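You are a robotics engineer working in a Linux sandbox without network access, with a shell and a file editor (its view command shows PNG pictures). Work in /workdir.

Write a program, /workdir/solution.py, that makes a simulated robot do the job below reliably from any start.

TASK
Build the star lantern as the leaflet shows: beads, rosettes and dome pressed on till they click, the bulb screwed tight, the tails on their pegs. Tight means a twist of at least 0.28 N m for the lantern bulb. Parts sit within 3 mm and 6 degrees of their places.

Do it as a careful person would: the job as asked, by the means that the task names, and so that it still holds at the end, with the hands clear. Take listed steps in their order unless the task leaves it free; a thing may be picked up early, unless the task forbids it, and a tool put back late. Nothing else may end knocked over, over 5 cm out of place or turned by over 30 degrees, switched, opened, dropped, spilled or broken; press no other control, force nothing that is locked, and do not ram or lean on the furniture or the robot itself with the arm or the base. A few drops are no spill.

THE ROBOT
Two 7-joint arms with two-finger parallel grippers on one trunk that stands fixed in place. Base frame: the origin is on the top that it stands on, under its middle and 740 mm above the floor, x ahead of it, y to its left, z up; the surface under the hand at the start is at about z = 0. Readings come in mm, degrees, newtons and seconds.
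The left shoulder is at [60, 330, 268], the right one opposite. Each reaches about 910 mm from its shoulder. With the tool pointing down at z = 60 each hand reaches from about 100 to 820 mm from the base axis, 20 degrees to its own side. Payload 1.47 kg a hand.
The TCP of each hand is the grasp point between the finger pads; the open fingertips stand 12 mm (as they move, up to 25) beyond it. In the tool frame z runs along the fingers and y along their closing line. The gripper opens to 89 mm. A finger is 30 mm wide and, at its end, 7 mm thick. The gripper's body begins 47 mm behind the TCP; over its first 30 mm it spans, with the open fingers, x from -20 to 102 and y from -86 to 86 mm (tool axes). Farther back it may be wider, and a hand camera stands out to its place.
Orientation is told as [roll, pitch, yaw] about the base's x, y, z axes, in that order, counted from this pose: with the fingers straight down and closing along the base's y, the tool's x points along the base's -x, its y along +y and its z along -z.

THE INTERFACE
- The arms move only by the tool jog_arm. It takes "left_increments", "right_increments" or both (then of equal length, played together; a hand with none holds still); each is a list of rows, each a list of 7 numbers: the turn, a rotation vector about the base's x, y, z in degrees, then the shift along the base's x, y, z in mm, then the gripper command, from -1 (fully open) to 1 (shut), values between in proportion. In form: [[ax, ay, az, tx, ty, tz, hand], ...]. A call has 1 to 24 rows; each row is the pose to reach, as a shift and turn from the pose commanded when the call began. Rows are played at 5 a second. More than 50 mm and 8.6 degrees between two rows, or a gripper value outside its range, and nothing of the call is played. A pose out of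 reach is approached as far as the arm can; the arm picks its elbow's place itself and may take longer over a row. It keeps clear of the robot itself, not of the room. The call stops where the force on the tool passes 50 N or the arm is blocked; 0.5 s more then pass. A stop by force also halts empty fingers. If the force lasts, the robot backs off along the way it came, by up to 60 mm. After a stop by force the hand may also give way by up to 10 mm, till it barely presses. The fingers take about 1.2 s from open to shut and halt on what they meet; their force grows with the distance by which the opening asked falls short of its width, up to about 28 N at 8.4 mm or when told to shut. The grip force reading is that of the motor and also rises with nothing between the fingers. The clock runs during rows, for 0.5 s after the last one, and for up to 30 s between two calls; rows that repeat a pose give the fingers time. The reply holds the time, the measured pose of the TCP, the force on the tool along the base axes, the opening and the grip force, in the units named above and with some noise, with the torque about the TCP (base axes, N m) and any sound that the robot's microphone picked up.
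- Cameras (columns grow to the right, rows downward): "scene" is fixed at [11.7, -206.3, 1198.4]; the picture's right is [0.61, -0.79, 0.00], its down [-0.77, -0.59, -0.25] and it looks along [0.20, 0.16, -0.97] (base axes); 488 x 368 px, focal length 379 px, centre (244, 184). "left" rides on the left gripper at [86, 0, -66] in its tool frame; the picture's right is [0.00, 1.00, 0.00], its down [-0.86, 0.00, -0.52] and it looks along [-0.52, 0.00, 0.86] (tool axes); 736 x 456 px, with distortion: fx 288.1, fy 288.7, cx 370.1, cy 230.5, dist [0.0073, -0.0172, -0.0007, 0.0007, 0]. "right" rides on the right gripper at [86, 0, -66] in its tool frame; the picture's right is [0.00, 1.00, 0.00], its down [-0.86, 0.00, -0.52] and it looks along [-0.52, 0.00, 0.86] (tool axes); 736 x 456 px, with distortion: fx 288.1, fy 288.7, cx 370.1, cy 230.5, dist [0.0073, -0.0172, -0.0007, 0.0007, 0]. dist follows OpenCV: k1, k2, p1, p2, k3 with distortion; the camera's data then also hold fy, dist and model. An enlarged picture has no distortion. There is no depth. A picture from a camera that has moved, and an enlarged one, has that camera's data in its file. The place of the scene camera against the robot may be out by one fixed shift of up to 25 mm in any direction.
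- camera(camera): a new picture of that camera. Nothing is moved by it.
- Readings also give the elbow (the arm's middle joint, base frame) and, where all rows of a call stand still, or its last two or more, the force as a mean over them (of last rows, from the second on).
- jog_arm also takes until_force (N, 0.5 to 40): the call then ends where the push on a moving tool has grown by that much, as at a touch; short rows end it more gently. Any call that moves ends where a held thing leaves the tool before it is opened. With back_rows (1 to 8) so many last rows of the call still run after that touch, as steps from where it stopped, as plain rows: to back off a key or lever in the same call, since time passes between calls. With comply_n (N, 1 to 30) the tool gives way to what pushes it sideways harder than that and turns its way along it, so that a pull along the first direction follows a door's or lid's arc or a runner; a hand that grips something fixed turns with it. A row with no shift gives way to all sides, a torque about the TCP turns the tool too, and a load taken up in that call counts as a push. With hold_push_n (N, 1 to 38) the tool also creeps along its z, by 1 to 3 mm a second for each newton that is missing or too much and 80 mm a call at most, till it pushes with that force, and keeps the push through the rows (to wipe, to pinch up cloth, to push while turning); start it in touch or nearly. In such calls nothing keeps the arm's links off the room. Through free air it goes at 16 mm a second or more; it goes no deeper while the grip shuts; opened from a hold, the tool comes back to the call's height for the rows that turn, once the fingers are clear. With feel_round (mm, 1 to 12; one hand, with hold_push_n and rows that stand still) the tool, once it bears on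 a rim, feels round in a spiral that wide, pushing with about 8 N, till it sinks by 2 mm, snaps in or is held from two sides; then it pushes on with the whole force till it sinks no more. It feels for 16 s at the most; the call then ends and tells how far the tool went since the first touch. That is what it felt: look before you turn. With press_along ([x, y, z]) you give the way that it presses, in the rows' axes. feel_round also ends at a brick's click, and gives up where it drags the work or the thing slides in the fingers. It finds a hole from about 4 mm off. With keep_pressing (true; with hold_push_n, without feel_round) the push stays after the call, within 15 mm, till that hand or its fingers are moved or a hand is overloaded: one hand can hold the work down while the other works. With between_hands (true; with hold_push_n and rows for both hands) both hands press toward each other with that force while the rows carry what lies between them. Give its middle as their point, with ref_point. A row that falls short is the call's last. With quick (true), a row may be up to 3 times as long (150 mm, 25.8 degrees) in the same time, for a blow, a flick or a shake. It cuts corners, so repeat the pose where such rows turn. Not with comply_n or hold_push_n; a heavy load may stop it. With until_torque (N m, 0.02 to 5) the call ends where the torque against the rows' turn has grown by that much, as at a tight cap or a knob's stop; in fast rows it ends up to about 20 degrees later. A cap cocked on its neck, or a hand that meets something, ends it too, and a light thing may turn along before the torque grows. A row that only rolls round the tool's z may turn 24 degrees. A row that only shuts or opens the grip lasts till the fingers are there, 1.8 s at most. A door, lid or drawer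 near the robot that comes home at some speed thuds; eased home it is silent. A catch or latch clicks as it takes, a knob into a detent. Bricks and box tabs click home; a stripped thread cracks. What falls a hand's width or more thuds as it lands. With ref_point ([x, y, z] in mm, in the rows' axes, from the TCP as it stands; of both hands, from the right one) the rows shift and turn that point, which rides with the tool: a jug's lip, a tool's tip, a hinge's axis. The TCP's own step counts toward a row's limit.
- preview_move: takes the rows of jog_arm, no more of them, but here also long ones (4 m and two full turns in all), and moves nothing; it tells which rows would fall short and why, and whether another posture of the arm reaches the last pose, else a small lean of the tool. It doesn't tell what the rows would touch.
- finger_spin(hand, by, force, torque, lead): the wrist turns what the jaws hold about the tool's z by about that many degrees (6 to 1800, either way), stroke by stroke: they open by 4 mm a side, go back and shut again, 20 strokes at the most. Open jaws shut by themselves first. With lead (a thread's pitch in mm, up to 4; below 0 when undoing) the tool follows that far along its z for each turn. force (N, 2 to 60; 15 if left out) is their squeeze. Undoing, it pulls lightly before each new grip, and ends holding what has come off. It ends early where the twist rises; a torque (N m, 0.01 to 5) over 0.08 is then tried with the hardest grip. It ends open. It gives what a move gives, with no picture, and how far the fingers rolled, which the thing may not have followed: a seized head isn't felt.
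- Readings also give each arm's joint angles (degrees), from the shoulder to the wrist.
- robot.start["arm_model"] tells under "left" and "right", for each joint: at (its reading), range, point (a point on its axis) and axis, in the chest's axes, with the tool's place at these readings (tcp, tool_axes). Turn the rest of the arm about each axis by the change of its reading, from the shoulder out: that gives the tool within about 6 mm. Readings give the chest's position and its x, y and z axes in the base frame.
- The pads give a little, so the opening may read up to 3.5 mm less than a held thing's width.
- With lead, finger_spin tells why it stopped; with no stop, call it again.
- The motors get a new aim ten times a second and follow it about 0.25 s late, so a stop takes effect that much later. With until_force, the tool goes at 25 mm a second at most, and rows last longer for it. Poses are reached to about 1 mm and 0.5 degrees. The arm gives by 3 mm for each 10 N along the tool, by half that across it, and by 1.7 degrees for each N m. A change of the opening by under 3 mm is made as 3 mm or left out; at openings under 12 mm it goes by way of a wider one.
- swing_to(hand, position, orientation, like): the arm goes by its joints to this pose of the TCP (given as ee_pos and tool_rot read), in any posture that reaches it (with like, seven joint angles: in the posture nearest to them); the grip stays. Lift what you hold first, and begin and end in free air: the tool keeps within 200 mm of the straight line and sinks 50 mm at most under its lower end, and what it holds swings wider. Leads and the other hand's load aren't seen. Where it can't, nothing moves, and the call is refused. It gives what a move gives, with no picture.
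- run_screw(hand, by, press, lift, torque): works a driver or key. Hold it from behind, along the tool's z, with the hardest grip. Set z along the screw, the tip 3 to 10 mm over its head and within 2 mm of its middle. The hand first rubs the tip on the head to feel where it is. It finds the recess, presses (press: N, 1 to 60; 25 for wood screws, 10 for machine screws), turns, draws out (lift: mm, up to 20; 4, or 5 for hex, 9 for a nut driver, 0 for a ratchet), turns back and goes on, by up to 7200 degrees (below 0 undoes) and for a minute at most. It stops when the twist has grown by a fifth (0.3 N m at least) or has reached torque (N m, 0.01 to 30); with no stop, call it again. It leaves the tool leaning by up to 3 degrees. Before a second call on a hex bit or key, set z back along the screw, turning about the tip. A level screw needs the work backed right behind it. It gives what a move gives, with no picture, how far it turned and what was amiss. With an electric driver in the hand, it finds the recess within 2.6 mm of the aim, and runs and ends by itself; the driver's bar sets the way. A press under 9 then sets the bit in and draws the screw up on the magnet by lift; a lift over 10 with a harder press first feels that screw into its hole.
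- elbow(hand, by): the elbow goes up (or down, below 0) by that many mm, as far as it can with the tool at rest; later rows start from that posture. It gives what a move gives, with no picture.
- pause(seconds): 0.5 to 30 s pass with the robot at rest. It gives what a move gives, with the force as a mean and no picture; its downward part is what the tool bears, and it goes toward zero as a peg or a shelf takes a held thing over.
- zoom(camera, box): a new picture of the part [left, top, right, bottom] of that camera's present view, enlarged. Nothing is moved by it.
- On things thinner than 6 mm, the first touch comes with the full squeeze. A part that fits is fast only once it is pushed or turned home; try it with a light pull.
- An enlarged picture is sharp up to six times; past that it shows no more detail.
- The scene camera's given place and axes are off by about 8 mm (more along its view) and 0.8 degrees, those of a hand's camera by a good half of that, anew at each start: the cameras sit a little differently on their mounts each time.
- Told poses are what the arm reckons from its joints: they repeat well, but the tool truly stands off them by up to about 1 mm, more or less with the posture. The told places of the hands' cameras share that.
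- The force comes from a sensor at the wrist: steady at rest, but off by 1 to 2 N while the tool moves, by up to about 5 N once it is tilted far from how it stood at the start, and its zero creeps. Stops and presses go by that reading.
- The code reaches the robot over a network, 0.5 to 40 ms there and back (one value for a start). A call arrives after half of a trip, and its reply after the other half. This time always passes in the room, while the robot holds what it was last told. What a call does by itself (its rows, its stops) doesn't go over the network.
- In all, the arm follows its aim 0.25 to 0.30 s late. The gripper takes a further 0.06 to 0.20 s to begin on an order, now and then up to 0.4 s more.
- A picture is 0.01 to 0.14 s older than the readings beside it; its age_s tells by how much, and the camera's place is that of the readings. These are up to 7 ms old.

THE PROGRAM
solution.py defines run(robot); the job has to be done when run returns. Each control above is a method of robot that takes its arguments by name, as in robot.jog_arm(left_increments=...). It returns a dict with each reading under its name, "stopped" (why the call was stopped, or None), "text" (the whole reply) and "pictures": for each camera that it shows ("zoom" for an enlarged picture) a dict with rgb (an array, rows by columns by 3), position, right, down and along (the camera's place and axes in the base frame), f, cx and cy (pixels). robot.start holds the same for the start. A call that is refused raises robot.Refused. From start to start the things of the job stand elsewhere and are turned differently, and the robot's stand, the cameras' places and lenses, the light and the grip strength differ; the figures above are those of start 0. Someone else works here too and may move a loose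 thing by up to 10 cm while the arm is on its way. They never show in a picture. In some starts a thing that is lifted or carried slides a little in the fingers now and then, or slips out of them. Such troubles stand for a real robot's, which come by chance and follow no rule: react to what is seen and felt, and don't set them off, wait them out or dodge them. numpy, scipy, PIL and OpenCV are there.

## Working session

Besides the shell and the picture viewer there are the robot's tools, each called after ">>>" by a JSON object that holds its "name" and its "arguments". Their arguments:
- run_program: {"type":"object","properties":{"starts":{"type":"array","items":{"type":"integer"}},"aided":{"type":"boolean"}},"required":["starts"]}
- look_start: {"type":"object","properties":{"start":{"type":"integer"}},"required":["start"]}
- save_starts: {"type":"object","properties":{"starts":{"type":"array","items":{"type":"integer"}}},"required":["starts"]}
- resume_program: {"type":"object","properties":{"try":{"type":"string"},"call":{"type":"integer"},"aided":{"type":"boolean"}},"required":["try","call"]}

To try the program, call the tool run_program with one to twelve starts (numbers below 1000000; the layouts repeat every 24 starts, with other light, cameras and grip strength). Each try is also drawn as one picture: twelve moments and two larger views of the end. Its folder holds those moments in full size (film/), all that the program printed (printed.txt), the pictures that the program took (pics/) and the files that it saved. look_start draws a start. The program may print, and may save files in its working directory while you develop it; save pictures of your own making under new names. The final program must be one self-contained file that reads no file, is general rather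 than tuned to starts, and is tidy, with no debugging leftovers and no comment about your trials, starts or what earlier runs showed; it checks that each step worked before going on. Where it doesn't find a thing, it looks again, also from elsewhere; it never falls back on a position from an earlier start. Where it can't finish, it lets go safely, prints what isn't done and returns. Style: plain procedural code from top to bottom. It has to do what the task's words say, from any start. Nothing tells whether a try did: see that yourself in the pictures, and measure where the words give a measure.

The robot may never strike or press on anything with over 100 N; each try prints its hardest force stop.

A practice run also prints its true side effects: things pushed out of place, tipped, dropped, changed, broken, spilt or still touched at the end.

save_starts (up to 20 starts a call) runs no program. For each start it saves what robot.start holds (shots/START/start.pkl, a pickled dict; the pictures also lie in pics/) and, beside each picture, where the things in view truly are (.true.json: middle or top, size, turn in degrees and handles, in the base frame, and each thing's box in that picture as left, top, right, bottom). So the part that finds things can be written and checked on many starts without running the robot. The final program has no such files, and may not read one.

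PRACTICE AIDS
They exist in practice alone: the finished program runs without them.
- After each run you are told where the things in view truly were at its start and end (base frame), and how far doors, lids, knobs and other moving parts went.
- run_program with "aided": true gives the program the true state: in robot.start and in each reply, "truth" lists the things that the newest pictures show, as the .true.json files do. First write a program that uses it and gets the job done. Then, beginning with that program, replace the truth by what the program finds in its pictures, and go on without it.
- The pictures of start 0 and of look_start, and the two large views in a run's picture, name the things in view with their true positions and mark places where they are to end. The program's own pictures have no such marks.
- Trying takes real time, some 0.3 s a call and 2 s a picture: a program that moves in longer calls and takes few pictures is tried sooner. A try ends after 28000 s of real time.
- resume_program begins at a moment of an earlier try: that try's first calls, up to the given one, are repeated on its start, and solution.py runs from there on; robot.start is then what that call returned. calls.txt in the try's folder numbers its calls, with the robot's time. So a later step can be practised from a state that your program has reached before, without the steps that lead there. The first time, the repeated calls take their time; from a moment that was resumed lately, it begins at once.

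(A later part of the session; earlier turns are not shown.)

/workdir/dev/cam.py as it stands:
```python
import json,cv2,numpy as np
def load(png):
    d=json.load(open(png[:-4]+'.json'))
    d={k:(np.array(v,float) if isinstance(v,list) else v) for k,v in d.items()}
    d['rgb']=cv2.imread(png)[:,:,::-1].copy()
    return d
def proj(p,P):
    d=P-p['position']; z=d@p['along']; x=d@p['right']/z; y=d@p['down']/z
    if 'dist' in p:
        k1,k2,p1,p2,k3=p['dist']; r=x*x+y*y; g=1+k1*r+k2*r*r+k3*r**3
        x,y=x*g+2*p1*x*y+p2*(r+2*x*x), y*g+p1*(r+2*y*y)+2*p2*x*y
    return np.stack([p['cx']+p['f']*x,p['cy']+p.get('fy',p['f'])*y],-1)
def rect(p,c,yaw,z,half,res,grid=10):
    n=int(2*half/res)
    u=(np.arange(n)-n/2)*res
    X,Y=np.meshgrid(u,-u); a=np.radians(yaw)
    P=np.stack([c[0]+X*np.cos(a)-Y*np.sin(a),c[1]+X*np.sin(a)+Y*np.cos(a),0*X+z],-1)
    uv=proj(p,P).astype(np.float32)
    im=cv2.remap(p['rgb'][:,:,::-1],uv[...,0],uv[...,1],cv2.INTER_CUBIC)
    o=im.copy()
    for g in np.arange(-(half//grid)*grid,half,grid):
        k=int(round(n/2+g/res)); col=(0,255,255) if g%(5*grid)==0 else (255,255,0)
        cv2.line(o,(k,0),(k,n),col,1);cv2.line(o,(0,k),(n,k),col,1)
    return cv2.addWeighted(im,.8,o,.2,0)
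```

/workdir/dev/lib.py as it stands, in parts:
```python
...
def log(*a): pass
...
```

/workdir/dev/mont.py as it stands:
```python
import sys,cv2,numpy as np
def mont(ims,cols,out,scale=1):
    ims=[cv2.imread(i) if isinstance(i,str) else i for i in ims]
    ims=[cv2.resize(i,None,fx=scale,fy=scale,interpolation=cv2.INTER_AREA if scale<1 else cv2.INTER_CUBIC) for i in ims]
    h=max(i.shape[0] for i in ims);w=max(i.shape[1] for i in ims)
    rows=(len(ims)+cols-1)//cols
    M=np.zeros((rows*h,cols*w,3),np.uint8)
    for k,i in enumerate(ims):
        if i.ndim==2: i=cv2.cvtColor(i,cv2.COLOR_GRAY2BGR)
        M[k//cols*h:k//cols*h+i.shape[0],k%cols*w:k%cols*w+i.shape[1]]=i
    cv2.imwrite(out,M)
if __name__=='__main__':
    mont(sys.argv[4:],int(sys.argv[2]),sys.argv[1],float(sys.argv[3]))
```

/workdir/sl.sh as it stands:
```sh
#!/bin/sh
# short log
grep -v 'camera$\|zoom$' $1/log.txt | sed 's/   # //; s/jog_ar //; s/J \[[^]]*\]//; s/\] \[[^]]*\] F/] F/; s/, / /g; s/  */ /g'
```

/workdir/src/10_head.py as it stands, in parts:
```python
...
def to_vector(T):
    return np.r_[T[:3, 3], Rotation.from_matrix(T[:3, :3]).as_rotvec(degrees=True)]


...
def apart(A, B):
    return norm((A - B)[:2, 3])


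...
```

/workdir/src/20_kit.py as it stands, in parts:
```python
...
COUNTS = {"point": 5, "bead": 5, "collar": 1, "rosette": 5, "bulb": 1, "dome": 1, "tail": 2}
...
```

View /workdir/runs/027_start77/film.png

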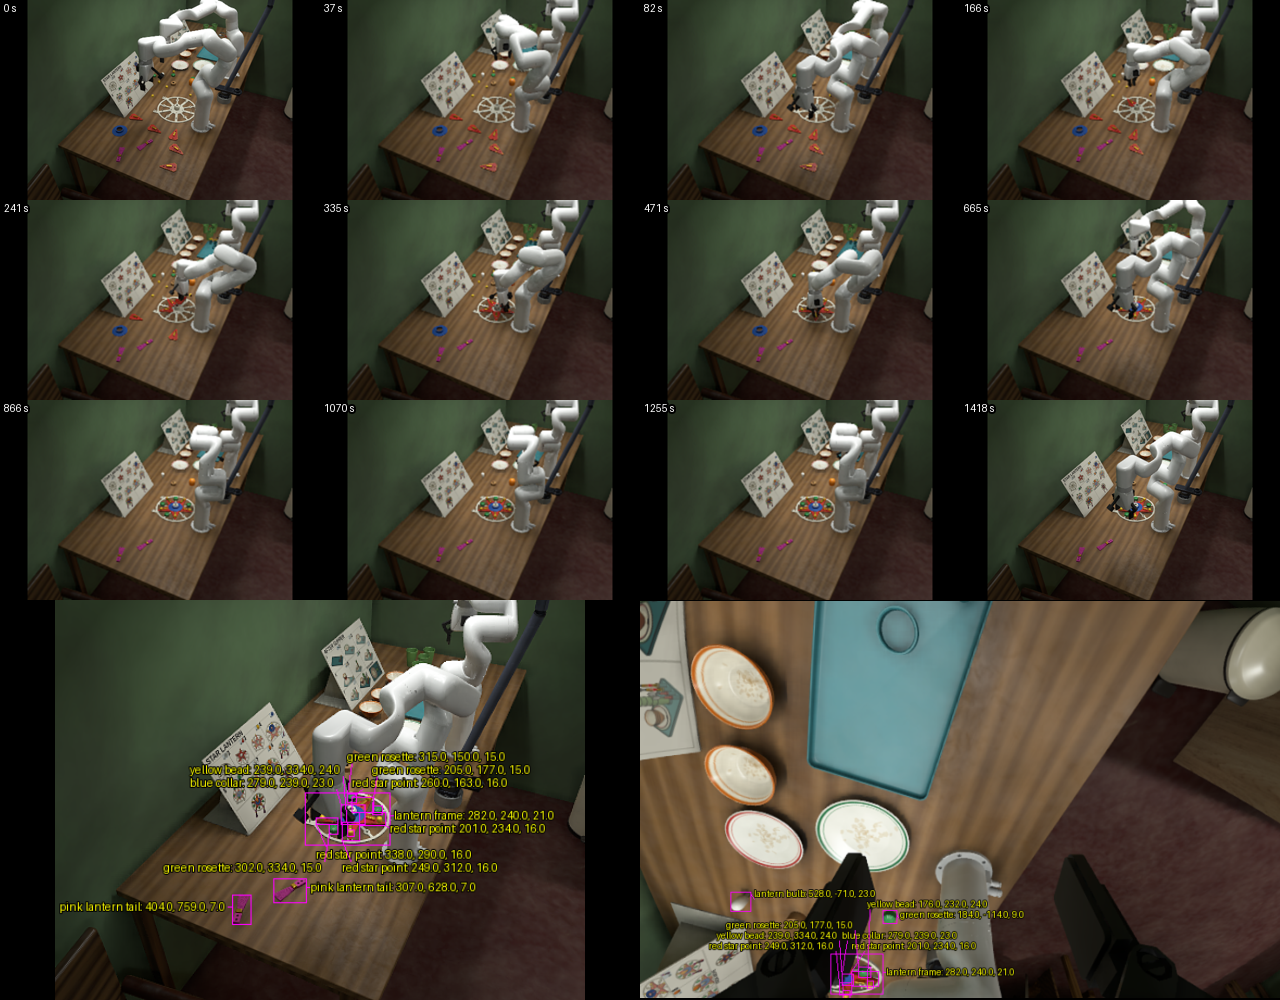

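```bash
cd /workdir && python3 dev/rep.py runs/027_start77 | cut -c1-2500; cat dev/t11.py; cat dev/t34.py; cat dev/embed.py; cat dev/x9.py
```

```text
027_start77 calib.7 found20 min3.0 ..|@96 poL c3 chk(9 m.31 c.75) any@116(z-1 t0 .96/.96) .|@132 poL c17 held@143(1.8 .3 -2.0 t3 m.87) |@148 poL c25* chk(2 m.28 c.72) any@169(z-0 t0 .97/.97) .+|@200 beL c3 t9.0 t8.9 F8.8 <snap> |@223 beR c3 t7.2 <snap> |@241 beL c23 t8.8 t8.6 F1.2 frm@261(4.9 .6 m.99) |@277 beL c200 t9.4 t9.4 F5.0 frm@295(4.7 1.4 m.97) held@296(1.0 -.1 -.5 t8 m.78) t1.8 t1.8 F4.8 frm@306(3.8 -.2 m.98) held@307(.9 -.1 -.2 t5 m.74) t11.5 t11.3 F2.9 |@330 coL c4 STOP@343( the force on the tool passed its limit at 50 N (the reading) +++|@410 roL c13 <snap> [NOPLAN rosette] any@443(z1 t2 .96/.95) [NOPLAN rosette] any@460(z1 t2 .96/.95) [NOPLAN rosette] any@481(z1 t4 .96/.94) [NOPLAN rosette] any@499(z1 t4 .96/.95) [NOPLAN rosette] any@516(z1 t2 .96/.95) [NOPLAN rosette] any@537(z1 t4 .96/.93) [NOPLAN rosette] any@555(z1 t2 .96/.95) [NOPLAN rosette] any@576(z1 t2 .96/.95) [NOPLAN rosette] any@594(z0 t0 .96/.95) [NOPLAN rosette] any@615(z1 t2 .96/.95) [NOPLAN rosette] any@633(z1 t4 .96/.95) [NOPLAN rosette] any@654(z1 t2 .96/.95) [NOPLAN rosette] any@674(z1 t2 .96/.95) [NOPLAN rosette] any@695(z1 t2 .96/.95) [NOPLAN rosette] any@713(z1 t2 .96/.95) [NOPLAN rosette] any@734(z1 t2 .96/.95) [NOPLAN rosette] any@752(z1 t2 .96/.95) [NOPLAN rosette] any@773(z1 t2 .96/.95) [NOPLAN rosette] |
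from lib import *
import time
for f in sorted(glob.glob('/workdir/runs/013_*')):
    s=int(f.split('start')[1]); tr=truth_list(pickle.load(open(glob.glob(f'/workdir/runs/00[78]_start{s+24}')[0]+'/truth.pkl','rb')))
    job=pickle.load(open(f+'/survey.pkl','rb')); pics=[prepared(p,p['hand'],p['width'],job['white'][p['hand']]) for p in job.pop('pics')]
    job.update(loose=[],load=[],seated=[],barred=[])
    t0=time.time(); note_things(job,pics); job['clutter']=map_clutter(job,pics); T=job['loose']
    print(s,len(T),'%.0fs'%(time.time()-t0),' '.join(t['kind'][:2]+'%.0f'%min([apart(t['pose'],u['pose']) for u in T if u['kind']==t['kind']]+[999]) for t in tr if t['kind']!='frame'))
    line=''
    for kind in COUNTS:
        for n in range(12):
            if not loose_things(job,kind): break
            t0=time.time(); st=plan(job,kind); line+=' %s%s%.0f%s(%.0fs)'%(kind[:2],st['hand'][0].upper(),st['cost'],'*' if st['seat'] is None else '',time.time()-t0)
            if st['seat'] is None: st['thing']['pose']=st['spot']
            else: job['loose']=[t for t in job['loose'] if t is not st['thing']]; job['seated'].append((kind,st['seat']))
    print(line)
from lib import *
ims=[]
for a in sys.argv[1:]:
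    f,kind=a.split(':'); job,_=load_job('/workdir/runs/'+f+'.pkl'); st=plan(job,kind); T=st['thing']['pose']; H=T@rolled(kind,st['roll'])@st['grip']; P=hand_points(jaw_width(kind,T))
    G=(st['spot'] if st['seat'] is None else job['frame']@SEATS[kind][st['seat']])@st['grip']
    print(f,'%.0f'%st['cost'],st['hand'],st['seat'],'%.0f'%tilt(H),np.array([clearance(m,apply(H,P)) for m in height_maps(job,st['thing'])]),np.array([clearance(m,apply(G,P)) for m in height_maps(job)]),foot_gap(apply(H,P)).round(),foot_gap(apply(G,P)).round())
    ims.append(draw_map(job,(H+G)[:3,3]/2,400,[apply(H,P),apply(G,P)],1.5))
mont(ims,2,'/workdir/pics/a.png',1)
import sys,pickle,zlib,base64
j=pickle.load(open(sys.argv[1],'rb')); j.pop('pics',None)
open('/workdir/dev/jobx.py','w').write('import zlib,base64\nJOB=%r\ndef old_job(robot):\n    job=new_job(Spy(robot)); job.update(_pk.loads(zlib.decompress(base64.b64decode(JOB)))); job["robot"].job=job\n    for h in SIDES: job["grip"][h]=1-2*min(opening(job,h),89)/89\n    return job\n'%base64.b64encode(zlib.compress(pickle.dumps(j))))
def run(robot):
    job=old_job(robot); hand='left'
    pic=photo(job,hand); job['frame']=pose(5,-3)@job['frame']; F=measure_frame(job,pic)
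    S=job['frame']@SEATS['bead'][4]; g=grip_pose('bead',0,-14)
    H=pose(*S[:3,3],118)@pose(z=1)@g
    move(job,hand,[raised(H,30),H],32); set_fingers(job,hand,0); rise(job,hand,20)
    job['load']=[dict(kind='bead',pose=S,held=inv(g))]
    H=line_up(job,hand,2); lower_onto(job,hand,H)
    release(job,hand); sits_right(job,photo(job,hand),'bead',2); job['seated'].append(('bead',2))
    ok=press_home(job,'bead',2); print(ok)
    if not ok:
        move(job,hand,[raised(hand_pose(job,hand),-64)],step=3,until_force=4)
        move(job,hand,[hand_pose(job,hand)]*8,hold_push_n=36); print(job['clicks'],job['read']['left_wrist_force']); rise(job,hand,40)
        H=job['frame']@SEATS['bead'][2]@pose(z=1)@grip_pose('bead',180,0)
        move(job,hand,[raised(H,40)],32); move(job,hand,[H],until_force=6); set_fingers(job,hand,0); press(job,hand,24); print(job['clicks']); set_fingers(job,hand,32); rise(job,hand,40)
```

```bash
cd /workdir && grep -h -A3 '^shift' runs/027_start75/log.txt runs/027_start88/log.txt runs/027_start89/log.txt | cut -c1-200; ./sl.sh runs/027_start77 | sed -n '/^336/,/^348/p' | cut -c1-260
```

```text
shift [16.  0.] 20.04 10.96
PLAN tail 3.92 left [378.23 369.13] lean 0.0 0 seat 0 None
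   # 491 t964 jog_ar r  [360.2, -228.6, 190.1] [0.1, -0.1, -163.3] F [0.1, -0.1, -1.2] Tz -0.01 w 88.8 0.1 J [ 24 -28  -5  -3] 
   # 492 t967 swing_ r  [172.6, -639.8, 330.5] [-0.2, 0.1, 110.2] F [0.1, 0.0, -1.1] Tz -0.02 w 88.8 0.1 J [-67 -29  -1   0] 
--
shift [-16.  16.] 20.03 6.05
PLAN tail 3.37 left [348.49 340.95] lean 0.0 0 seat 0 None
   # 501 t988 jog_ar r  [382.6, -160.1, 189.7] [-0.1, 0.1, -150.3] F [-0.9, 0.0, 0.1] Tz 0.01 w 88.4 0.0 J [ 15 -18  11   4] 
   # 502 t991 swing_ r  [173.1, -640.3, 330.3] [0.0, 0.0, 110.1] F [-0.8, 0.1, 0.2] Tz 0.0 w 88.4 0.0 J [-67 -29  -1   0] 
--
shift [-16.  16.] 20.03 6.03
PLAN tail 13.6 left [607.65 312.79] lean 14.0 0 seat 1 None
   # 519 t1023 jog_ar l  [225.3, -89.0, 189.6] [0.1, 0.1, 89.4] F [0.2, 0.3, -0.3] Tz 0.01 w 31.6 0.1 J [41 -1 26  0] 
   # 520 t1026 swing_ l  [505.8, 273.0, 189.8] [0.0, -0.1, -123.8] F [-0.1, 0.3, -0.1] Tz 0.01 w 31.6 0.1 J [ 9 -1 -2  0] 
--
shift [-8.  0.] 77.52 14.44
   # 473 t963 jog_ar r  [364.8, -209.6, 123.9] [0.2, 0.1, -157.8] F [0.1, 0.4, -0.4] Tz -0.01 w 69.6 0.1 J [  3 -19  18   8] 
   # 474 camera
frame [ 0.25 -0.27 -0.13 -0.    0.    0.01] 0.99
--
shift [-16.  24.] 24.11 15.72
PLAN tail 4.2 left [571.45 345.54] lean 0.0 0 seat 0 None
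   # 481 t976 jog_ar r  [354.8, -209.1, 189.7] [0.3, 0.1, -157.8] F [0.5, 0.6, -0.2] Tz 0.0 w 88.8 0.1 J [  5 -28  16   8] 
   # 482 t978 swing_ r  [171.7, -640.8, 330.1] [-0.3, -0.2, 109.8] F [0.3, 0.3, -0.7] Tz 0.0 w 88.8 0.1 J [-67 -28  -2   0] 
336 t638 l {'until_force': 6} [512.6 593.6 27.4] F [0.2 0.0 -0.3] Tz 0.0 w 62.9 0.0 
337 t640 l [512.6 593.4 28.2] F [0.2 0.1 -0.2] Tz 0.0 w 49.9 27.2 
338 t645 l [327.7 323.7 80.8] F [0.4 0.0 -0.8] Tz -0.02 w 49.9 27.2 
339 t648 l [278.9 239.1 79.4] F [0.2 0.0 -0.6] Tz -0.01 w 49.9 27.0 
frame [ 0.24 -0.24 0.22 -0.02 -0.02 -0.04] 0.99
held collar [-1.01 -0.15 0.15] tilt 0.05 0.9
342 t649 l [277.7 239.4 73.7] F [0.3 0.0 -0.8] Tz -0.01 w 49.9 26.8 
343 t652 l {'until_force': 4} [278.6 238.9 42.2] F [0.0 0.1 -0.4] Tz -0.02 w 49.9 27.2 stops so far: 1 the hardest at 50 N | stopped in row 13: the force on the tool passed its limit at 50 N (the readings are from after the stop)
touch [ 0.76 -0.25 0.21]
344 t654 l [278.7 238.9 42.2] F [0.2 -0.1 0.0] Tz -0.02 w 61.9 0.0 stops so far: 1 the hardest at 50 N
345 t655 l [278.0 238.6 102.1] F [0.3 -0.1 -0.4] Tz -0.02 w 61.9 0.1 stops so far: 1 the hardest at 50 N
frame [ 0. -0.14 0.08 -0.01 -0.02 -0.01] 0.99
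sits collar 0 [ 0.12 -0.2 -0. -0. 0. 0. ] 0.87 0.78
PLAN rosette 9.96 right [ 461.36 -129.71] lean 0.0 0 seat 2 None
347 t659 l [278.9 238.3 189.9] F [0.3 -0.1 -0.3] Tz -0.01 w 88.8 0.0 stops so far: 1 the hardest at 50 N
348 t662 swing_ l [172.4 640.6 330.6] F [0.5 0.0 -0.3] Tz -0.02 w 88.8 0.1 stops so far: 1 the hardest at 50 N
```

```bash
cd /workdir && for r in runs/02[1-7]_*; do echo -n "$(basename $r) "; grep -h "'until_force': 24" $r/log.txt | sed 's/.* w \([0-9.]*\) \([0-9.]*\) J.*\(snap\).*/\2s/; s/.* w \([0-9.]*\) \([0-9.]*\) J.*/\2-/' | tr '\n' ' '; echo; done | cut -c1-150; grep -h -B1 "^pressed" runs/027_start72/log.txt | sed 's/J \[[^]]*\]//' | cut -c1-260 | head -14
```

```text
021_start22 27.5s 27.7s 27.6- 27.8s 27.7s 28.2s 28.3s 28.1s 27.7s 26.3s 
022_start1 
022_start12 27.8s 28.1s 27.9s 27.9s 28.0s 27.7s 27.9s 27.8s 26.4s 
022_start15 27.6s 27.9s 28.0s 27.6s 27.4s 27.9s 28.3s 28.0s 27.9s 28.2s 27.3s 
022_start16 
022_start18 27.7s 27.9s 28.7s 27.5s 28.1s 28.0s 27.8s 27.9s 28.2s 27.3s 
022_start19 
022_start2 
022_start23 
022_start3 
022_start5 
022_start8 
022_start9 
023_start1 27.6s 28.0s 27.9s 28.1s 
023_start19 28.1s 28.1s 27.8s 27.7s 28.2s 27.7s 28.0s 27.8s 
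023_start2 28.0s 27.5s 28.2s 28.0s 28.2s 28.0s 
023_start8 28.1s 28.2s 28.1s 27.6s 27.8s 27.8s 
023_start9 
024_start1 
025_start1 
026_start73 27.8s 28.1s 27.9s 28.2s 27.8s 27.7s 28.3s 27.5s 27.6s 27.6s 27.1s 
026_start91 28.2s 27.8s 27.7s 27.7s 27.7s 28.0s 27.9s 27.3s 27.7s 27.4s 27.3s 
027_start72 27.9s 27.7s 27.8s 27.9s 28.0s 27.8s 28.3s 27.7s 27.8s 27.9s 27.7s 
027_start74 27.8s 27.8s 27.8s 27.5s 27.8s 27.6s 27.7s 28.1s 28.2s 27.6s 27.3s 
027_start75 27.1s 28.2s 27.9s 27.7s 28.1s 28.0s 28.0s 28.3s 27.7s 27.9s 28.2s 
027_start77 28.2s 27.9s 27.8s 27.8- 28.3- 27.5- 28.1s 28.1s 28.0s 
027_start80 27.7s 28.4s 28.2s 27.8s 27.4s 28.3s 27.9s 28.4s 27.8s 28.1s 27.5s 
027_start81 27.6s 27.5s 28.0s 28.1s 27.6s 27.8s 28.0s 27.7s 28.0s 28.1s 27.5s 
027_start88 28.3s 27.8s 28.0s 28.0s 27.9s 27.9s 27.9s 27.9s 27.5s 27.8s 26.8s 
027_start89 28.1s 28.2s 27.4s 28.5s 27.9s 27.4s 28.1s 28.2s 27.9s 27.5s 27.6s 
   # 256 t482 jog_ar r {'until_force': 24} [346.5, -102.5, 39.4] [-0.1, 0.1, -126.5] F [-0.8, -0.4, 1.8] Tz 0.03 w 18.8 27.9  heard: snap | stopped in row 12: FORCE
pressed [-0.15  0.2  -1.26]
--
   # 275 t529 jog_ar r {'until_force': 24} [395.7, -213.1, 39.1] [-0.2, 0.0, -178.7] F [-1.7, -0.7, 2.6] Tz 0.05 w 18.8 27.7  heard: snap | stopped in row 12: FORCE
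pressed [ 2.29  1.16 -1.64]
--
   # 292 t557 jog_ar r {'until_force': 24} [223.8, -116.8, 39.3] [0.0, 0.2, -47.5] F [-0.7, -1.1, 1.4] Tz 0.04 w 18.8 27.8  heard: snap | stopped in row 12: FORCE
pressed [-0.25  0.2  -1.66]
--
   # 318 t618 jog_ar r {'until_force': 24} [301.2, -294.9, 39.1] [0.1, 0.4, -98.1] F [-1.4, -0.2, 2.0] Tz 0.01 w 18.8 27.9  heard: snap | stopped in row 12: FORCE
pressed [-6.15 -1.09 -1.44]
--
   # 333 t644 jog_ar r {'until_force': 24} [202.6, -229.0, 42.0] [0.0, -13.8, -157.6] F [0.0, -0.7, 0.3] Tz 0.02 w 18.8 28.0  heard: snap | stopped in row 11: FORCE
pressed [-0.25 -0.11 -1.6 ]
```

```bash
cd /workdir && cat > dev/t35.py <<'E'
from lib import *
for r in sys.argv[1:]:
    fs=[f for k in COUNTS for f in glob.glob(r+'/after_'+k+'.pkl')]
    out=''
    for f in fs:
        j=pickle.load(open(f,'rb')); out+=' %s %.0f/%.0f'%(f.split('after_')[1][:2],apart(j['frame'],j['home']),to_vector(inv(j['home'])@j['frame'])[5])
    d=[np.hypot(*[float(x) for x in re.findall(r'-?\d+\.\d*',l)][:2]) for l in open(r+'/log.txt') if l.startswith('pressed')]
    print(r[5:],out,np.round(d,1))
E
python3 dev/t35.py runs/026_* runs/027_*; ./sl.sh runs/027_start72 | sed -n '/^314/,/^321/p' | cut -c1-200;  grep -E '^ +# 31[678] ' runs/027_start72/log.txt | cut -c1-200
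```

```text
026_start73  po 1/0 be 1/-0 co 2/-0 ro 2/-0 bu 4/-2 do 4/-2 ta 16/-1 [0.9 0.2 0.9 0.3 1.  0.1 0.3 0.6 0.4 0.2 0.9]
026_start91  po 1/0 be 2/-1 co 1/-1 ro 2/-1 bu 5/-2 do 5/-2 ta 29/-2 [0.5 0.3 0.3 0.1 3.4 0.4 0.9 0.5 0.6 0.3 1.2]
027_start72  po 0/-0 be 3/-0 co 3/-0 ro 4/0 bu 7/-1 do 7/-1 ta 7/-1 [0.2 2.6 0.3 6.2 0.3 0.4 0.2 1.  0.2 0.3 1.2]
027_start74  po 0/-0 be 11/-1 co 11/-1 ro 11/-1 bu 13/-1 do 13/-1 ta 13/-1 [1.2 0.4 1.1 0.4 0.3 0.1 0.2 0.3 0.2 0.2 1.1]
027_start75  po 0/0 be 1/-1 co 2/-1 ro 1/-1 bu 3/-3 do 2/-3 ta 4/-3 [1.  0.6 0.1 0.2 0.4 0.1 0.1 0.6 0.1 0.2 0.8]
027_start77  po 1/0 be 13/1 co 13/1 [0.2 0.3 0.4 2.8 9.2 0.8 0.3 0.3 0.2]
027_start80  po 0/0 be 1/0 co 0/0 ro 1/0 bu 3/-1 do 3/-1 ta 3/-1 [0.4 0.5 0.2 0.6 0.5 0.5 0.8 1.2 0.4 0.3 0.5]
027_start81  po 0/-0 be 4/-0 co 4/-0 ro 4/-0 bu 6/-2 do 4/-2 ta 5/-2 [0.2 0.6 0.5 3.3 0.3 0.3 0.2 0.5 0.4 0.6 0.8]
027_start88  po 1/-0 be 7/-1 co 7/-1 ro 6/-1 bu 6/-2 do 6/-2 ta 6/-2 [0.2 0.6 0.5 0.7 1.5 0.8 0.3 0.5 0.2 0.3 0.7]
027_start89  po 1/0 be 17/-5 co 18/-5 ro 17/-4 bu 18/-6 do 18/-6 ta 10/-6 [0.9 0.1 0.5 1.6 0.8 0.5 0.3 0.4 0.4 0.6 0.9]
314 t601 r [307.1 -293.6 55.0] F [0.2 0.2 -0.2] Tz 0.02 w 18.8 27.8 
315 t602 r {'until_force': 4} [307.9 -293.4 49.9] F [0.3 0.3 0.5] Tz 0.02 w 18.8 28.6 stopped in row 4: FORCE
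touch [0.55 0.41 9.36]
316 t603 r {'until_force': 8} [307.7 -293.8 49.8] F [0.3 0.2 0.2] Tz 0.02 w 18.8 27.7 stopped in row 3: FORCE
touch [0.35 0.01 9.26]
317 t616 r {'hold_push_n': 9 'feel_round': 3} [301.5 -294.8 42.4] F [0.0 0.0 0.3] Tz 0.02 w 18.8 28.1 the right tool went since the first touch: [-6.2 -0.8 -7.2] | stopped in row 3: it sank and bears 
felt [-5.85 -0.99 1.86]
318 t618 r {'until_force': 24} [301.2 -294.9 39.1] F [-1.4 -0.2 2.0] Tz 0.01 w 18.8 27.9 heard: snap | stopped in row 12: FORCE
pressed [-6.15 -1.09 -1.44]
319 t620 r [301.3 -294.8 39.1] F [0.0 0.0 -0.3] Tz 0.02 w 30.8 0.0 
320 t622 r [301.1 -294.7 99.3] F [0.0 0.0 -0.4] Tz 0.02 w 30.8 0.0 
frame [ 2.26 -0.14 -0.25 0. 0.01 -2.05] 0.98
sits bead 0 [-0.49 0.06 0. 0. 0. 0. ] 0.66 0.86
PLAN bead 12.62 right [ 245.93 -374.88] lean 14.0 0 seat 4 None
322 t628 r [250.4 -375.6 99.6] F [0.0 0.4 -0.6] Tz 0.02 w 30.8 0.1 
323 t629 r [250.4 -375.6 99.5] F [0.1 0.4 -0.5] Tz 0.03 w 30.8 0.2 
check bead [-0.2 -0.45 0. 0. -0. 0. ] 0.93 0.97
325 t630 r [248.8 -375.9 55.3] F [0.0 0.3 -0.5] Tz 0.03 w 30.8 0.1 
326 t632 r {'until_force': 6} [250.3 -376.8 29.5] F [0.1 0.4 -0.4] Tz 0.02 w 30.8 0.0 
327 t634 r [250.4 -376.9 29.4] F [0.0 0.3 -0.7] Tz 0.02 w 18.8 28.0 
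328 t638 r [200.8 -228.9 62.8] F [0.5 -0.1 -0.4] Tz 0.0 w 18.8 27.9 
frame [-0.51 0.51 -0.2 0. 0.01 -0.06] 1.0
held bead [ 1.31 0.25 -0.22] tilt 0.92 0.98
331 t639 r [203.4 -229.8 57.8] F [0.3 -0.3 -0.5] Tz 0.0 w 18.8 28.1 
332 t641 r {'until_force': 4} [203.0 -228.8 45.0] F [0.4 -0.3 0.8] Tz 0.01 w 18.8 27.6 stopped in row 7: FORCE
touch [0.15 0.09 1.4 ]
333 t644 r {'until_force': 24} [202.6 -229.0 42.0] F [0.0 -0.7 0.3] Tz 0.02 w 18.8 28.0 heard: snap | stopped in row 11: FORCE
pressed [-0.25 -0.11 -1.6 ]
334 t645 r [202.6 -229.0 41.9] F [0.2 -0.4 -0.6] Tz 0.0 w 30.8 0.0 
335 t647 r [202.2 -229.2 102.2] F [0.2 -0.2 -0.8] Tz 0.0 w 30.8 0.1 
frame [ 0.2 -0.34 -0.43 0.02 -0. -0. ] 0.99
sits bead 4 [ 0.22 -0.02 0. 0. 0. 0. ] 0.86 0.78
PLAN collar 3.44 left [421.51 200.95] lean 0.0 0 seat 0 None
337 t650 r [256.5 -207.3 190.0] F [0.2 -0.2 -0.6] Tz 0.02 w 88.4 0.0 
338 t653 swing_ r [173.1 -639.6 329.7] F [0.1 -0.2 -0.4] Tz 0.02 w 88.4 0.1 
339 t656 swing_ l [421.7 200.2 190.3] F [0.0 -0.4 0.2] Tz -0.02 w 88.8 0.0 
340 t658 l [421.1 201.5 97.7] F [0.2 -0.2 0.4] Tz -0.02 w 62.8 0.0 
check collar [-0.34 0.75 -0. -0. -0. -0. ] 0.92 0.83
342 t660 l [420.8 201.7 49.6] F [0.1 -0.4 0.2] Tz -0.01 w 62.8 0.1 
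343 t661 l {'until_force': 6} [421.5 201.6 28.6] F [0.1 -0.3 0.3] Tz -0.01 w 62.8 0.0 
344 t663 l [421.5 201.5 28.8] F [0.2 -0.2 0.7] Tz -0.01 w 50.4 27.3 
345 t668 l [350.7 -76.2 80.3] F [-0.1 -0.4 0.2] Tz -0.02 w 50.4 28.0 
346 t671 l [294.3 -191.6 78.5] F [0.1 -0.2 0.1] Tz -0.02 w 50.4 28.1 
frame [-0.2 -0.13 -0.3 0.03 0.02 0.04] 0.87
held collar [ 0.46 0.45 -1.14] tilt 0.21 0.99
349 t672 l [293.4 -192.2 75.1] F [0.0 -0.4 -0.2] Tz -0.02 w 50.4 27.2 
350 t675 l {'until_force': 4} [294.5 -192.1 42.8] F [-0.1 -0.6 0.7] Tz -0.03 w 50.4 27.4 stopped in row 13: FORCE
touch [ 0.23 -0.08 0.05]
351 t676 l [294.5 -192.1 42.8] F [-0.1 -0.4 0.5] Tz -0.02 w 62.4 0.1 
352 t678 l [294.6 -192.4 103.4] F [-0.1 -0.5 0.4] Tz -0.02 w 62.4 0.2 
frame [ 0.01 0.11 -0.28 0.01 0. -0.03] 0.98
sits collar 0 [-0.44 0.38 0. 0. -0. -0. ] 0.78 0.78
PLAN rosette 10.27 right [ 419.51 -494.89] lean 0.0 0 seat 2 None
354 t682 l [244.4 -80.5 189.3] F [0.3 -0.3 0.5] Tz -0.01 w 88.4 0.0 
355 t685 swing_ l [172.6 639.9 329.9] F [0.1 -0.5 0.7] Tz -0.02 w 88.4 0.0 
356 t688 swing_ r [419.1 -495.6 189.6] F [0.3 -0.1 -0.5] Tz 0.02 w 88.4 0.1 
357 t691 r [419.6 -493.9 97.1] F [0.4 -0.2 -0.5] Tz 0.03 w 47.6 0.0 
check rosette [-0.16 -0.13 -0. 0. -0. -0. ] 0.98 0.96
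359 t692 r [419.7 -495.0 52.1] F [0.3 -0.2 -0.4] Tz 0.02 w 47.6 0.0 
360 t694 r {'until_force': 6} [419.7 -495.1 27.1] F [0.3 -0.2 -0.4] Tz 0.03 w 47.6 0.0 
361 t696 r [419.6 -495.1 27.3] F [0.3 -0.3 0.1] Tz 0.03 w 33.2 27.8 
362 t702 r [322.7 -208.7 79.2] F [0.4 -0.2 -0.8] Tz 0.02 w 33.2 28.2 
363 t704 r [286.2 -95.2 51.1] F [0.2 -0.1 -0.6] Tz 0.03 w 33.2 28.0 
frame [ 0.07 0.28 -0.17 0.07 -0.04 0.01] 0.96
held rosette [0.77 0.37 2.14] tilt 1.03 0.87
366 t706 r [288.1 -94.9 44.4] F [0.3 -0.3 -0.5] Tz 0.02 w 33.2 28.6 
367 t708 r {'until_force': 4} [287.3 -95.6 32.2] F [0.5 -0.5 0.6] Tz 0.02 w 33.2 27.9 stopped in row 6: FORCE
touch [-0.1 -0.54 1.93]
368 t709 r {'until_force': 24} [287.2 -95.4 30.7] F [0.6 -0.1 -0.1] Tz 0.05 w 33.2 27.8 heard: snap | stopped in row 7: FORCE
pressed [-0.2 -0.34 0.43]
369 t711 r [287.3 -95.6 31.6] F [0.1 -0.2 -0.5] Tz 0.02 w 45.2 0.0 
370 t712 r [287.3 -95.1 91.7] F [0.4 -0.2 -0.6] Tz 0.02 w 45.2 0.0 
frame [ 0.3 0.4 -0.14 0.06 -0.05 0.04] 0.99
sits rosette 2 [-0.02 0.05 -0. -0. -0. -0. ] 0.92 0.97
PLAN rosette 10.54 right [ 298.85 -387.24] lean 0.0 0 seat 0 None
372 t716 r [288.2 -94.7 189.6] F [0.2 -0.4 -0.6] Tz 0.02 w 48.0 0.1 
373 t717 swing_ r [298.8 -387.5 189.9] F [0.3 -0.1 -0.5] Tz 0.02 w 48.0 0.0 
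374 t719 r [298.7 -386.5 97.3] F [0.5 -0.2 -0.5] Tz 0.02 w 48.0 0.0 
check rosette [ 0.36 -0.35 -0. 0. -0. 0. ] 0.98 0.95
376 t720 r [299.3 -387.8 51.6] F [0.3 -0.1 -0.4] Tz 0.02 w 48.0 0.1 
377 t722 r {'until_force': 6} [300.0 -388.1 27.1] F [0.3 -0.2 -0.5] Tz 0.03 w 48.0 0.0 
378 t724 r [299.8 -388.1 27.0] F [0.3 -0.2 -0.1] Tz 0.03 w 33.2 28.3 
379 t728 r [355.1 -266.7 51.6] F [0.4 -0.2 -0.8] Tz 0.03 w 33.2 28.1 
frame [-0.12 -0.35 -0.41 0.02 -0.03 -0.01] 0.95
held rosette [ 0.73 0.1 -0. ] tilt 0.74 0.79
382 t729 r [356.9 -266.6 46.4] F [0.3 -0.3 -0.6] Tz 0.02 w 33.2 28.0 
383 t731 r {'until_force': 4} [356.9 -266.3 34.3] F [-0.2 -0.4 0.4] Tz 0.03 w 33.2 28.0 stopped in row 6: FORCE
touch [0.29 0.12 2. ]
384 t734 r {'until_force': 24} [356.4 -266.5 32.1] F [-0.2 -0.8 -0.6] Tz 0.02 w 33.2 28.3 heard: snap | stopped in row 11: FORCE
pressed [-0.21 -0.08 -0.2 ]
385 t735 r [357.3 -265.6 31.8] F [0.2 -0.2 -0.5] Tz 0.02 w 45.2 0.0 
386 t736 r [357.0 -266.0 92.2] F [0.4 -0.3 -0.7] Tz 0.02 w 45.2 0.1 
frame [ 0.15 0.03 -0.39 -0.01 -0.02 0.01] 0.98
sits rosette 0 [-0.09 -0.18 -0. 0. -0. -0. ] 0.85 0.97
PLAN rosette 10.79 right [ 475.56 -251.76] lean 0.0 0 seat 1 None
388 t741 r [475.7 -251.2 96.4] F [0.4 -0.3 -0.6] Tz 0.03 w 45.2 0.1 
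check rosette [-0.35 -0.61 0. -0. -0. 0. ] 0.94 0.95
390 t743 r [476.0 -252.8 52.4] F [0.2 -0.1 -0.5] Tz 0.02 w 45.2 0.0 
391 t744 r {'until_force': 6} [474.4 -252.3 26.6] F [0.3 -0.1 -0.5] Tz 0.02 w 45.2 0.1 
392 t746 r [474.5 -252.3 26.7] F [0.5 -0.2 0.0] Tz 0.02 w 33.5 28.2 
393 t750 r [382.8 -155.2 51.9] F [0.1 -0.3 -0.6] Tz 0.02 w 33.5 27.7 
frame [ 0.09 0.02 -0.04 0.05 -0.07 0.02] 0.96
held rosette [ 0.25 -0.03 0.55] tilt 0.22 0.82
396 t751 r [383.6 -155.7 45.5] F [0.2 -0.3 -0.7] Tz 0.02 w 33.5 28.3 
397 t753 r {'until_force': 4} [383.8 -155.7 34.0] F [0.2 -0.5 -0.2] Tz 0.02 w 33.5 28.1 stopped in row 6: FORCE
touch [ 0.51 -0.18 2.04]
398 t756 r {'until_force': 24} [382.6 -156.2 31.5] F [-1.3 -1.1 -0.3] Tz 0.01 w 33.5 27.7 heard: snap | stopped in row 12: FORCE
pressed [-0.69 -0.68 -0.46]
399 t757 r [383.2 -155.8 32.0] F [0.2 -0.3 -0.4] Tz 0.03 w 45.2 0.1 
400 t759 r [383.3 -155.7 91.7] F [0.2 -0.4 -0.6] Tz 0.02 w 45.2 0.1 
frame [ 0.34 0.26 -0.2 0.02 -0.04 0.04] 0.98
sits rosette 1 [-0.14 0.04 -0. -0. -0. 0. ] 0.9 0.98
PLAN rosette 14.73 right [ 174.78 -474.45] lean 14.0 0 seat 3 None
402 t762 r [382.2 -154.7 190.6] F [0.4 -0.3 -0.7] Tz 0.02 w 45.2 0.0 
403 t764 swing_ r [237.8 -474.5 190.1] F [0.4 -0.3 -0.7] Tz 0.03 w 45.2 0.1 
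404 t766 r [178.6 -474.2 99.5] F [0.4 -0.1 -0.8] Tz 0.02 w 45.2 0.0 
check rosette [ 0.58 0.46 0. 0. -0. 0. ] 0.97 0.95
406 t767 r [179.0 -474.5 54.8] F [0.2 0.1 -0.7] Tz 0.02 w 45.2 0.0 
407 t769 r {'until_force': 6} [179.2 -473.7 29.3] F [0.3 0.2 -0.7] Tz 0.03 w 45.2 0.1 
408 t770 r [179.2 -473.7 29.3] F [0.2 0.3 -0.5] Tz 0.02 w 33.5 27.2 
409 t776 r [243.2 -268.9 71.8] F [0.8 -1.1 -0.8] Tz 0.01 w 33.5 27.6 
410 t779 r [195.8 -166.9 54.0] F [0.7 -0.9 -0.5] Tz 0.04 w 33.5 28.1 
frame [ 0.27 -0.2 -0.11 0.08 0.06 0.1 ] 0.96
held rosette [-0.46 -0.41 1. ] tilt 0.47 0.84
413 t780 r [196.7 -167.3 47.6] F [0.5 -1.2 -0.5] Tz 0.06 w 33.5 28.4 
414 t781 r {'until_force': 4} [196.7 -167.4 36.6] F [0.6 -1.3 0.2] Tz 0.04 w 33.5 28.8 stopped in row 6: FORCE
touch [ 0.3 -0.22 2.59]
415 t784 r {'until_force': 24} [196.4 -167.0 30.6] F [-0.2 -6.2 22.5] Tz -0.02 w 33.2 27.8 heard: snap
pressed [ 0. 0.18 -3.41]
416 t787 r [196.2 -167.3 30.6] F [0.5 -1.1 -0.4] Tz 0.05 w 45.6 0.0 
417 t788 r [194.8 -169.2 83.3] F [0.4 -1.1 -0.4] Tz 0.04 w 45.6 0.0 
frame [ 0.26 0.04 -0.33 0.07 0.04 0.07] 0.98
sits rosette 3 [-0.28 0.13 -0. -0. -0. 0. ] 0.87 0.97
PLAN rosette 20.22 right [ 115.59 -491.45] lean 14.0 0 seat 4 None
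419 t791 r [152.7 -125.1 190.2] F [0.0 0.0 -0.6] Tz 0.02 w 45.6 0.0 
420 t794 swing_ r [131.8 -553.2 190.4] F [0.2 -0.3 -0.7] Tz 0.01 w 45.6 0.1 
421 t796 r [116.4 -493.8 98.7] F [-0.3 0.7 -0.6] Tz 0.01 w 45.6 0.1 
check rosette [ 0.28 0.16 0. -0. -0. -0. ] 0.97 0.97
423 t798 r [116.7 -495.2 55.6] F [-0.5 0.6 -0.4] Tz -0.01 w 45.6 0.1 
424 t799 r {'until_force': 6} [117.2 -494.8 29.1] F [-0.3 0.4 -0.6] Tz 0.01 w 45.6 0.0 
425 t801 r [117.2 -494.8 29.2] F [-0.4 0.5 -0.4] Tz 0.0 w 34.0 27.7 
426 t807 r [232.5 -300.9 56.1] F [-0.3 0.3 -0.8] Tz 0.01 w 34.0 27.9 
427 t808 r [245.1 -275.7 54.1] F [0.0 0.3 -0.9] Tz 0.02 w 34.0 28.0 
frame [-0.3 0.45 -0.34 -0.02 -0.03 -0.05] 0.99
held rosette [0.86 0.24 0.7 ] tilt 0.62 0.9
430 t809 r [246.2 -276.6 47.2] F [-0.1 0.3 -0.9] Tz 0.02 w 34.0 27.5 
431 t811 r {'until_force': 4} [246.4 -276.6 36.4] F [-0.1 0.3 0.5] Tz 0.02 w 34.0 28.4 stopped in row 6: FORCE
touch [ 0.27 -0.39 2.51]
432 t814 r {'until_force': 24} [246.2 -276.5 33.4] F [-0.4 0.0 -0.4] Tz 0.11 w 33.5 27.9 heard: snap | stopped in row 11: FORCE
pressed [ 0.07 -0.29 -0.49]
433 t815 r [245.6 -277.3 33.4] F [0.0 0.3 -0.7] Tz 0.02 w 44.8 0.0 
434 t817 r [245.2 -276.5 93.8] F [-0.1 0.3 -0.7] Tz 0.02 w 44.8 0.2 
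frame [ 0.13 0.59 -0.67 -0.02 -0.05 0.06] 0.98
sits rosette 4 [ 0.05 -0.24 -0. -0. 0. -0. ] 0.84 0.97
PLAN bulb 0.53 right [ 355.42 -398.33] lean 0.0 0 seat 0 None
436 t820 r [303.8 -290.3 189.7] F [0.3 -0.1 -0.5] Tz 0.02 w 40.0 0.1 
437 t821 swing_ r [355.8 -398.6 190.2] F [0.2 -0.1 -0.3] Tz 0.03 w 40.0 0.1 
438 t823 r [354.9 -398.6 113.7] F [0.2 -0.1 -0.5] Tz 0.02 w 40.0 0.0 
check bulb [ 0.13 -0.07 0. -0. -0. 0. ] 1.0 0.66
440 t824 r [356.2 -397.7 80.2] F [0.1 0.0 -0.3] Tz 0.02 w 40.0 0.0 
441 t826 r {'until_force': 6} [355.7 -398.3 44.4] F [0.1 -0.1 -0.2] Tz 0.02 w 40.0 0.0 
442 t828 r [354.8 -399.1 44.3] F [0.1 0.0 -0.3] Tz 0.02 w 26.8 28.1 
443 t832 r [293.0 -193.2 94.6] F [0.1 -0.1 -0.5] Tz 0.02 w 26.8 27.7 
frame [ 0.2 -0.31 -0.39 0.04 -0.03 0.03] 0.99
held bulb [-0.22 -0.35 -0.6 ] tilt 0.52 0.97
446 t834 r [292.4 -193.7 90.1] F [0.3 0.0 -0.4] Tz 0.01 w 26.8 27.7 
447 t835 r {'until_force': 4} [293.0 -193.7 77.6] F [0.1 0.3 -0.2] Tz 0.0 w 26.8 28.0 stopped in row 6: FORCE
touch [ 0.64 -0.02 8.22]
448 t865 finger r {'by': 400 'force': 15 'torque': 0.07 'lead': 3} [293.4 -193.3 75.0] F [0.1 -0.1 -0.5] Tz 0.02 w 40.4 0.1 fingers rolled: 400.0 | strokes: 4
449 t866 r [293.4 -193.3 74.9] F [-0.1 0.0 -0.6] Tz 0.02 w 52.4 0.0 
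450 t868 r [293.0 -193.3 134.3] F [0.0 -0.1 -0.6] Tz 0.01 w 52.4 0.0 
frame [-0.39 0.41 -0.35 -0.02 -0.03 -1.06] 0.99
sits bulb 0 [ 0.35 -0.13 -0. 0. 0. 0. ] 0.91 0.9
452 t870 r [294.0 -193.2 190.1] F [0.1 -0.1 -0.6] Tz 0.01 w 88.4 0.0 
453 t872 swing_ r [278.1 -167.7 190.4] F [0.2 -0.1 -0.5] Tz 0.01 w 88.4 0.1 
454 t874 r [277.9 -168.3 171.6] F [0.1 -0.1 -0.5] Tz 0.01 w 88.4 0.1 
frame [ 0.01 0.3 -0.37 -0.01 0.01 0.04] 0.99
sits bulb 0 [ 0.18 -0.1 -0. -0. -0. 0. ] 0.77 1.0
456 t879 r [293.2 -194.4 123.2] F [0.1 -0.2 -0.5] Tz 0.01 w 41.6 0.1 
hold 13.76
457 t882 swing_ l [359.5 64.4 189.2] F [-0.3 -0.3 0.5] Tz -0.02 w 88.4 0.0 
458 t885 l [329.3 -54.1 62.5] F [-0.3 -0.1 0.2] Tz 0.03 w 0.0 20.3 
459 t888 l {'until_force': 4} [330.1 -53.8 29.5] F [-0.2 0.7 0.9] Tz 0.04 w 0.0 20.9 stopped in row 11: FORCE
460 t890 l {'hold_push_n': 18 'press_along': [0 0 -1] 'keep_pressing': True} [331.2 -55.1 29.1] F [-4.6 5.1 17.9] Tz -0.02 w 0.0 20.0 
frame [-0.87 1.34 -0.44 0.02 -0.06 -0.26] 0.95
462 t892 r {'until_force': 8} [293.8 -195.5 73.3] F [0.1 -0.1 -0.4] Tz 0.01 w 41.6 0.1 
463 t932 finger r {'by': 1100 'force': 28 'torque': 0.36 'lead': 3} [294.5 -195.7 69.7] F [0.0 -0.3 -0.4] Tz 0.02 w 40.4 0.0 fingers rolled: 482.0 | strokes: 5 | stopped: the twist at the wrist rose t
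464 t934 r [294.5 -195.7 69.7] F [0.0 -0.3 -0.5] Tz 0.01 w 40.4 0.0 
465 t936 r [293.4 -195.5 123.0] F [0.0 -0.2 -0.5] Tz 0.01 w 40.4 0.1 
frame [-0.72 1.49 -0.4 0.04 -0.03 -0.05] 0.94
gap 1.08 0.94
468 t937 r [294.0 -194.6 123.2] F [0.2 -0.2 -0.5] Tz 0.01 w 40.4 0.1 
469 t938 l [329.7 -53.7 50.8] F [-0.4 0.1 0.1] Tz 0.04 w 0.0 21.0 
470 t941 l [361.6 66.3 189.9] F [-0.1 -0.4 0.0] Tz -0.02 w 88.8 0.0 
471 t944 swing_ l [172.5 640.2 329.7] F [0.4 -0.4 0.3] Tz -0.03 w 88.8 0.1 
PLAN dome 3.68 right [ 526.35 -525.62] lean 0.0 0 seat 0 None
472 t946 r [293.9 -194.4 190.6] F [0.0 -0.3 -0.6] Tz 0.02 w 63.6 0.1 
473 t948 swing_ r [474.7 -504.5 190.6] F [0.0 -0.4 -0.4] Tz 0.01 w 63.6 0.0 
474 t950 r [527.1 -525.7 106.0] F [0.1 -0.4 -0.4] Tz 0.02 w 63.6 0.1 
check dome [ 5.11 -1.94 0. -0. -0. -0. ] 0.96 0.84
476 t952 r [531.5 -527.5 82.8] F [0.0 -0.3 -0.6] Tz 0.02 w 63.6 0.0 
477 t954 r {'until_force': 6} [531.1 -527.3 36.6] F [0.0 -0.1 -0.4] Tz 0.02 w 63.6 0.0 
478 t956 r [531.2 -527.4 36.8] F [0.0 -0.2 -0.2] Tz 0.02 w 50.8 27.2 
479 t961 r [373.6 -269.0 119.5] F [0.2 -0.3 -0.8] Tz 0.02 w 50.8 27.9 
480 t964 r [294.2 -196.1 119.2] F [0.2 -0.4 -0.9] Tz 0.02 w 50.8 27.5 
frame [-0.03 -0.41 -0.21 0.04 -0.03 0.05] 0.98
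held dome [-0.25 -0.18 -0.33] tilt 0.51 0.9
483 t965 r [294.6 -197.0 114.2] F [0.2 -0.2 -0.6] Tz 0.02 w 50.8 27.3 
484 t968 r {'until_force': 4} [295.0 -196.4 71.4] F [-0.1 -0.6 0.6] Tz 0.01 w 50.8 27.7 stopped in row 16: FORCE
touch [0.46 0.06 1.98]
485 t972 r {'until_force': 24} [295.7 -196.0 66.4] F [-3.2 -2.3 19.2] Tz -0.04 w 50.8 27.7 heard: snap
pressed [ 1.16 0.46 -3.02]
486 t974 r [295.3 -196.2 66.4] F [0.0 -0.2 -0.2] Tz 0.01 w 62.4 0.1 
487 t975 r [292.3 -197.9 118.7] F [0.1 -0.1 -0.5] Tz 0.01 w 62.4 0.0 
frame [ 0.13 0.03 -0.38 0.03 -0.04 0.04] 0.99
sits dome 0 [-0.15 -0.05 -0. 0. -0. 0. ] 0.91 0.77
PLAN tail 4.21 left [532.51 334.13] lean 0.0 0 seat 0 None
489 t977 r [292.5 -196.6 190.0] F [-0.1 -0.2 -0.5] Tz 0.02 w 88.4 0.1 
490 t980 swing_ r [172.7 -640.1 329.6] F [0.0 -0.2 -0.6] Tz 0.02 w 88.4 0.0 
491 t982 swing_ l [509.2 331.3 189.4] F [-0.1 -0.4 0.2] Tz -0.02 w 88.8 0.1 
492 t985 l [535.3 331.3 97.9] F [0.1 -0.5 0.4] Tz -0.02 w 33.2 0.1 
check tail [-0.5 -0.21 -0. -0. 0. -0.43] 0.86 0.97
494 t987 l [534.8 330.8 48.4] F [0.1 -0.5 0.1] Tz -0.02 w 33.2 0.1 
495 t989 l {'until_force': 6} [535.0 330.8 26.8] F [0.0 -0.5 0.2] Tz -0.01 w 33.2 0.1 
496 t990 l [535.0 330.8 26.8] F [0.1 -0.3 0.4] Tz -0.01 w 20.0 27.7 
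497 t996 l [418.3 54.8 69.7] F [-0.1 -0.4 0.2] Tz -0.02 w 20.0 28.4 
498 t999 l [366.4 -59.1 57.0] F [0.3 -0.5 0.3] Tz -0.02 w 20.0 27.6 
frame [-0.47 0.29 -0.18 0.1 -0.08 -0.23] 0.87
held tail [-0.68 0.26 0.78] tilt 0.67 0.93
501 t1000 l [368.3 -59.1 50.9] F [-0.1 -0.6 0.1] Tz -0.02 w 20.0 27.8 
502 t1002 l {'until_force': 4} [367.8 -60.2 32.7] F [0.0 0.0 1.1] Tz -0.02 w 20.0 28.0 stopped in row 9: FORCE
touch [ 0.14 -0.23 1. ]
503 t1003 l [367.8 -60.2 32.6] F [0.0 -0.1 0.2] Tz -0.02 w 31.6 0.0 
504 t1005 l [368.1 -60.7 93.1] F [0.2 -0.4 0.1] Tz -0.01 w 31.6 0.1 
frame [-0.45 0.08 -0. 0.09 -0. -0.2 ] 0.87
sits tail 0 [-0.48 0.83 -0. -0. 0. 0.38] 0.73 0.9
PLAN tail 5.34 left [459.24 327.52] lean 7.0 0 seat 1 None
506 t1008 l [338.4 -22.9 189.9] F [0.1 -0.1 0.4] Tz -0.03 w 31.6 0.0 
507 t1011 swing_ l [424.4 336.5 190.0] F [0.2 -0.4 0.1] Tz -0.02 w 31.6 0.1 
508 t1013 l [453.4 329.0 98.5] F [-0.1 -0.4 0.3] Tz 0.0 w 31.6 0.1 
check tail [-0.41 0.33 -0. 0. -0. 0.45] 0.89 0.94
510 t1014 l [453.6 328.2 49.8] F [0.0 -0.8 0.2] Tz -0.01 w 31.6 0.1 
511 t1016 l {'until_force': 6} [454.1 328.2 28.7] F [0.0 -0.6 0.3] Tz 0.0 w 31.6 0.0 
512 t1018 l [454.1 328.2 28.8] F [0.1 -0.6 0.6] Tz 0.0 w 20.0 27.8 
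513 t1023 l [296.9 58.3 70.8] F [-0.1 -0.5 0.1] Tz -0.01 w 20.0 27.6 
514 t1026 l [208.8 -65.3 58.6] F [-0.2 -0.4 0.1] Tz -0.01 w 20.0 27.8 
frame [ 0.55 -0.06 -0.53 0.03 -0. 0.18] 1.0
held tail [ 0.17 0.36 -0.22] tilt 0.61 0.86
517 t1027 l [208.8 -65.2 52.3] F [0.2 -0.5 0.1] Tz -0.02 w 20.0 27.9 
518 t1030 l {'until_force': 4} [208.5 -66.6 34.8] F [0.1 0.1 1.0] Tz -0.01 w 20.0 28.2 stopped in row 9: FORCE
touch [ 0.01 -0.86 0.76]
519 t1031 l [208.5 -66.7 34.8] F [0.0 -0.3 0.4] Tz -0.01 w 31.6 0.1 
520 t1032 l [207.9 -66.1 95.4] F [-0.1 -0.5 0.2] Tz -0.02 w 31.6 0.1 
frame [ 0.03 0.05 -0.3 -0.01 -0.03 -0.04] 0.93
sits tail 1 [-0.02 -0.11 0. 0. 0. 0.74] 0.76 0.87
522 t1035 l [208.7 -36.5 190.0] F [-0.1 -0.3 0.3] Tz -0.02 w 88.4 0.0 
523 t1038 swing_ l [172.2 640.6 330.4] F [0.3 -0.2 0.2] Tz -0.02 w 88.4 0.1 
   # 316 t603 jog_ar r {'until_force': 8} [307.7, -293.8, 49.8] [-0.1, 0.2, -98.7] F [0.3, 0.2, 0.2] Tz 0.02 w 18.8 27.7 J [  7 -21   0   0] stopped in row 3: FORCE
   # 317 t616 jog_ar r {'hold_push_n': 9, 'feel_round': 3} [301.5, -294.8, 42.4] [0.1, 0.3, -98.2] F [0.0, 0.0, 0.3] Tz 0.02 w 18.8 28.1 J [  8 -20   0   0] the right tool went since the first touch: 
   # 318 t618 jog_ar r {'until_force': 24} [301.2, -294.9, 39.1] [0.1, 0.4, -98.1] F [-1.4, -0.2, 2.0] Tz 0.01 w 18.8 27.9 J [  8 -19   0   0] heard: snap | stopped in row 12: FORCE
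```

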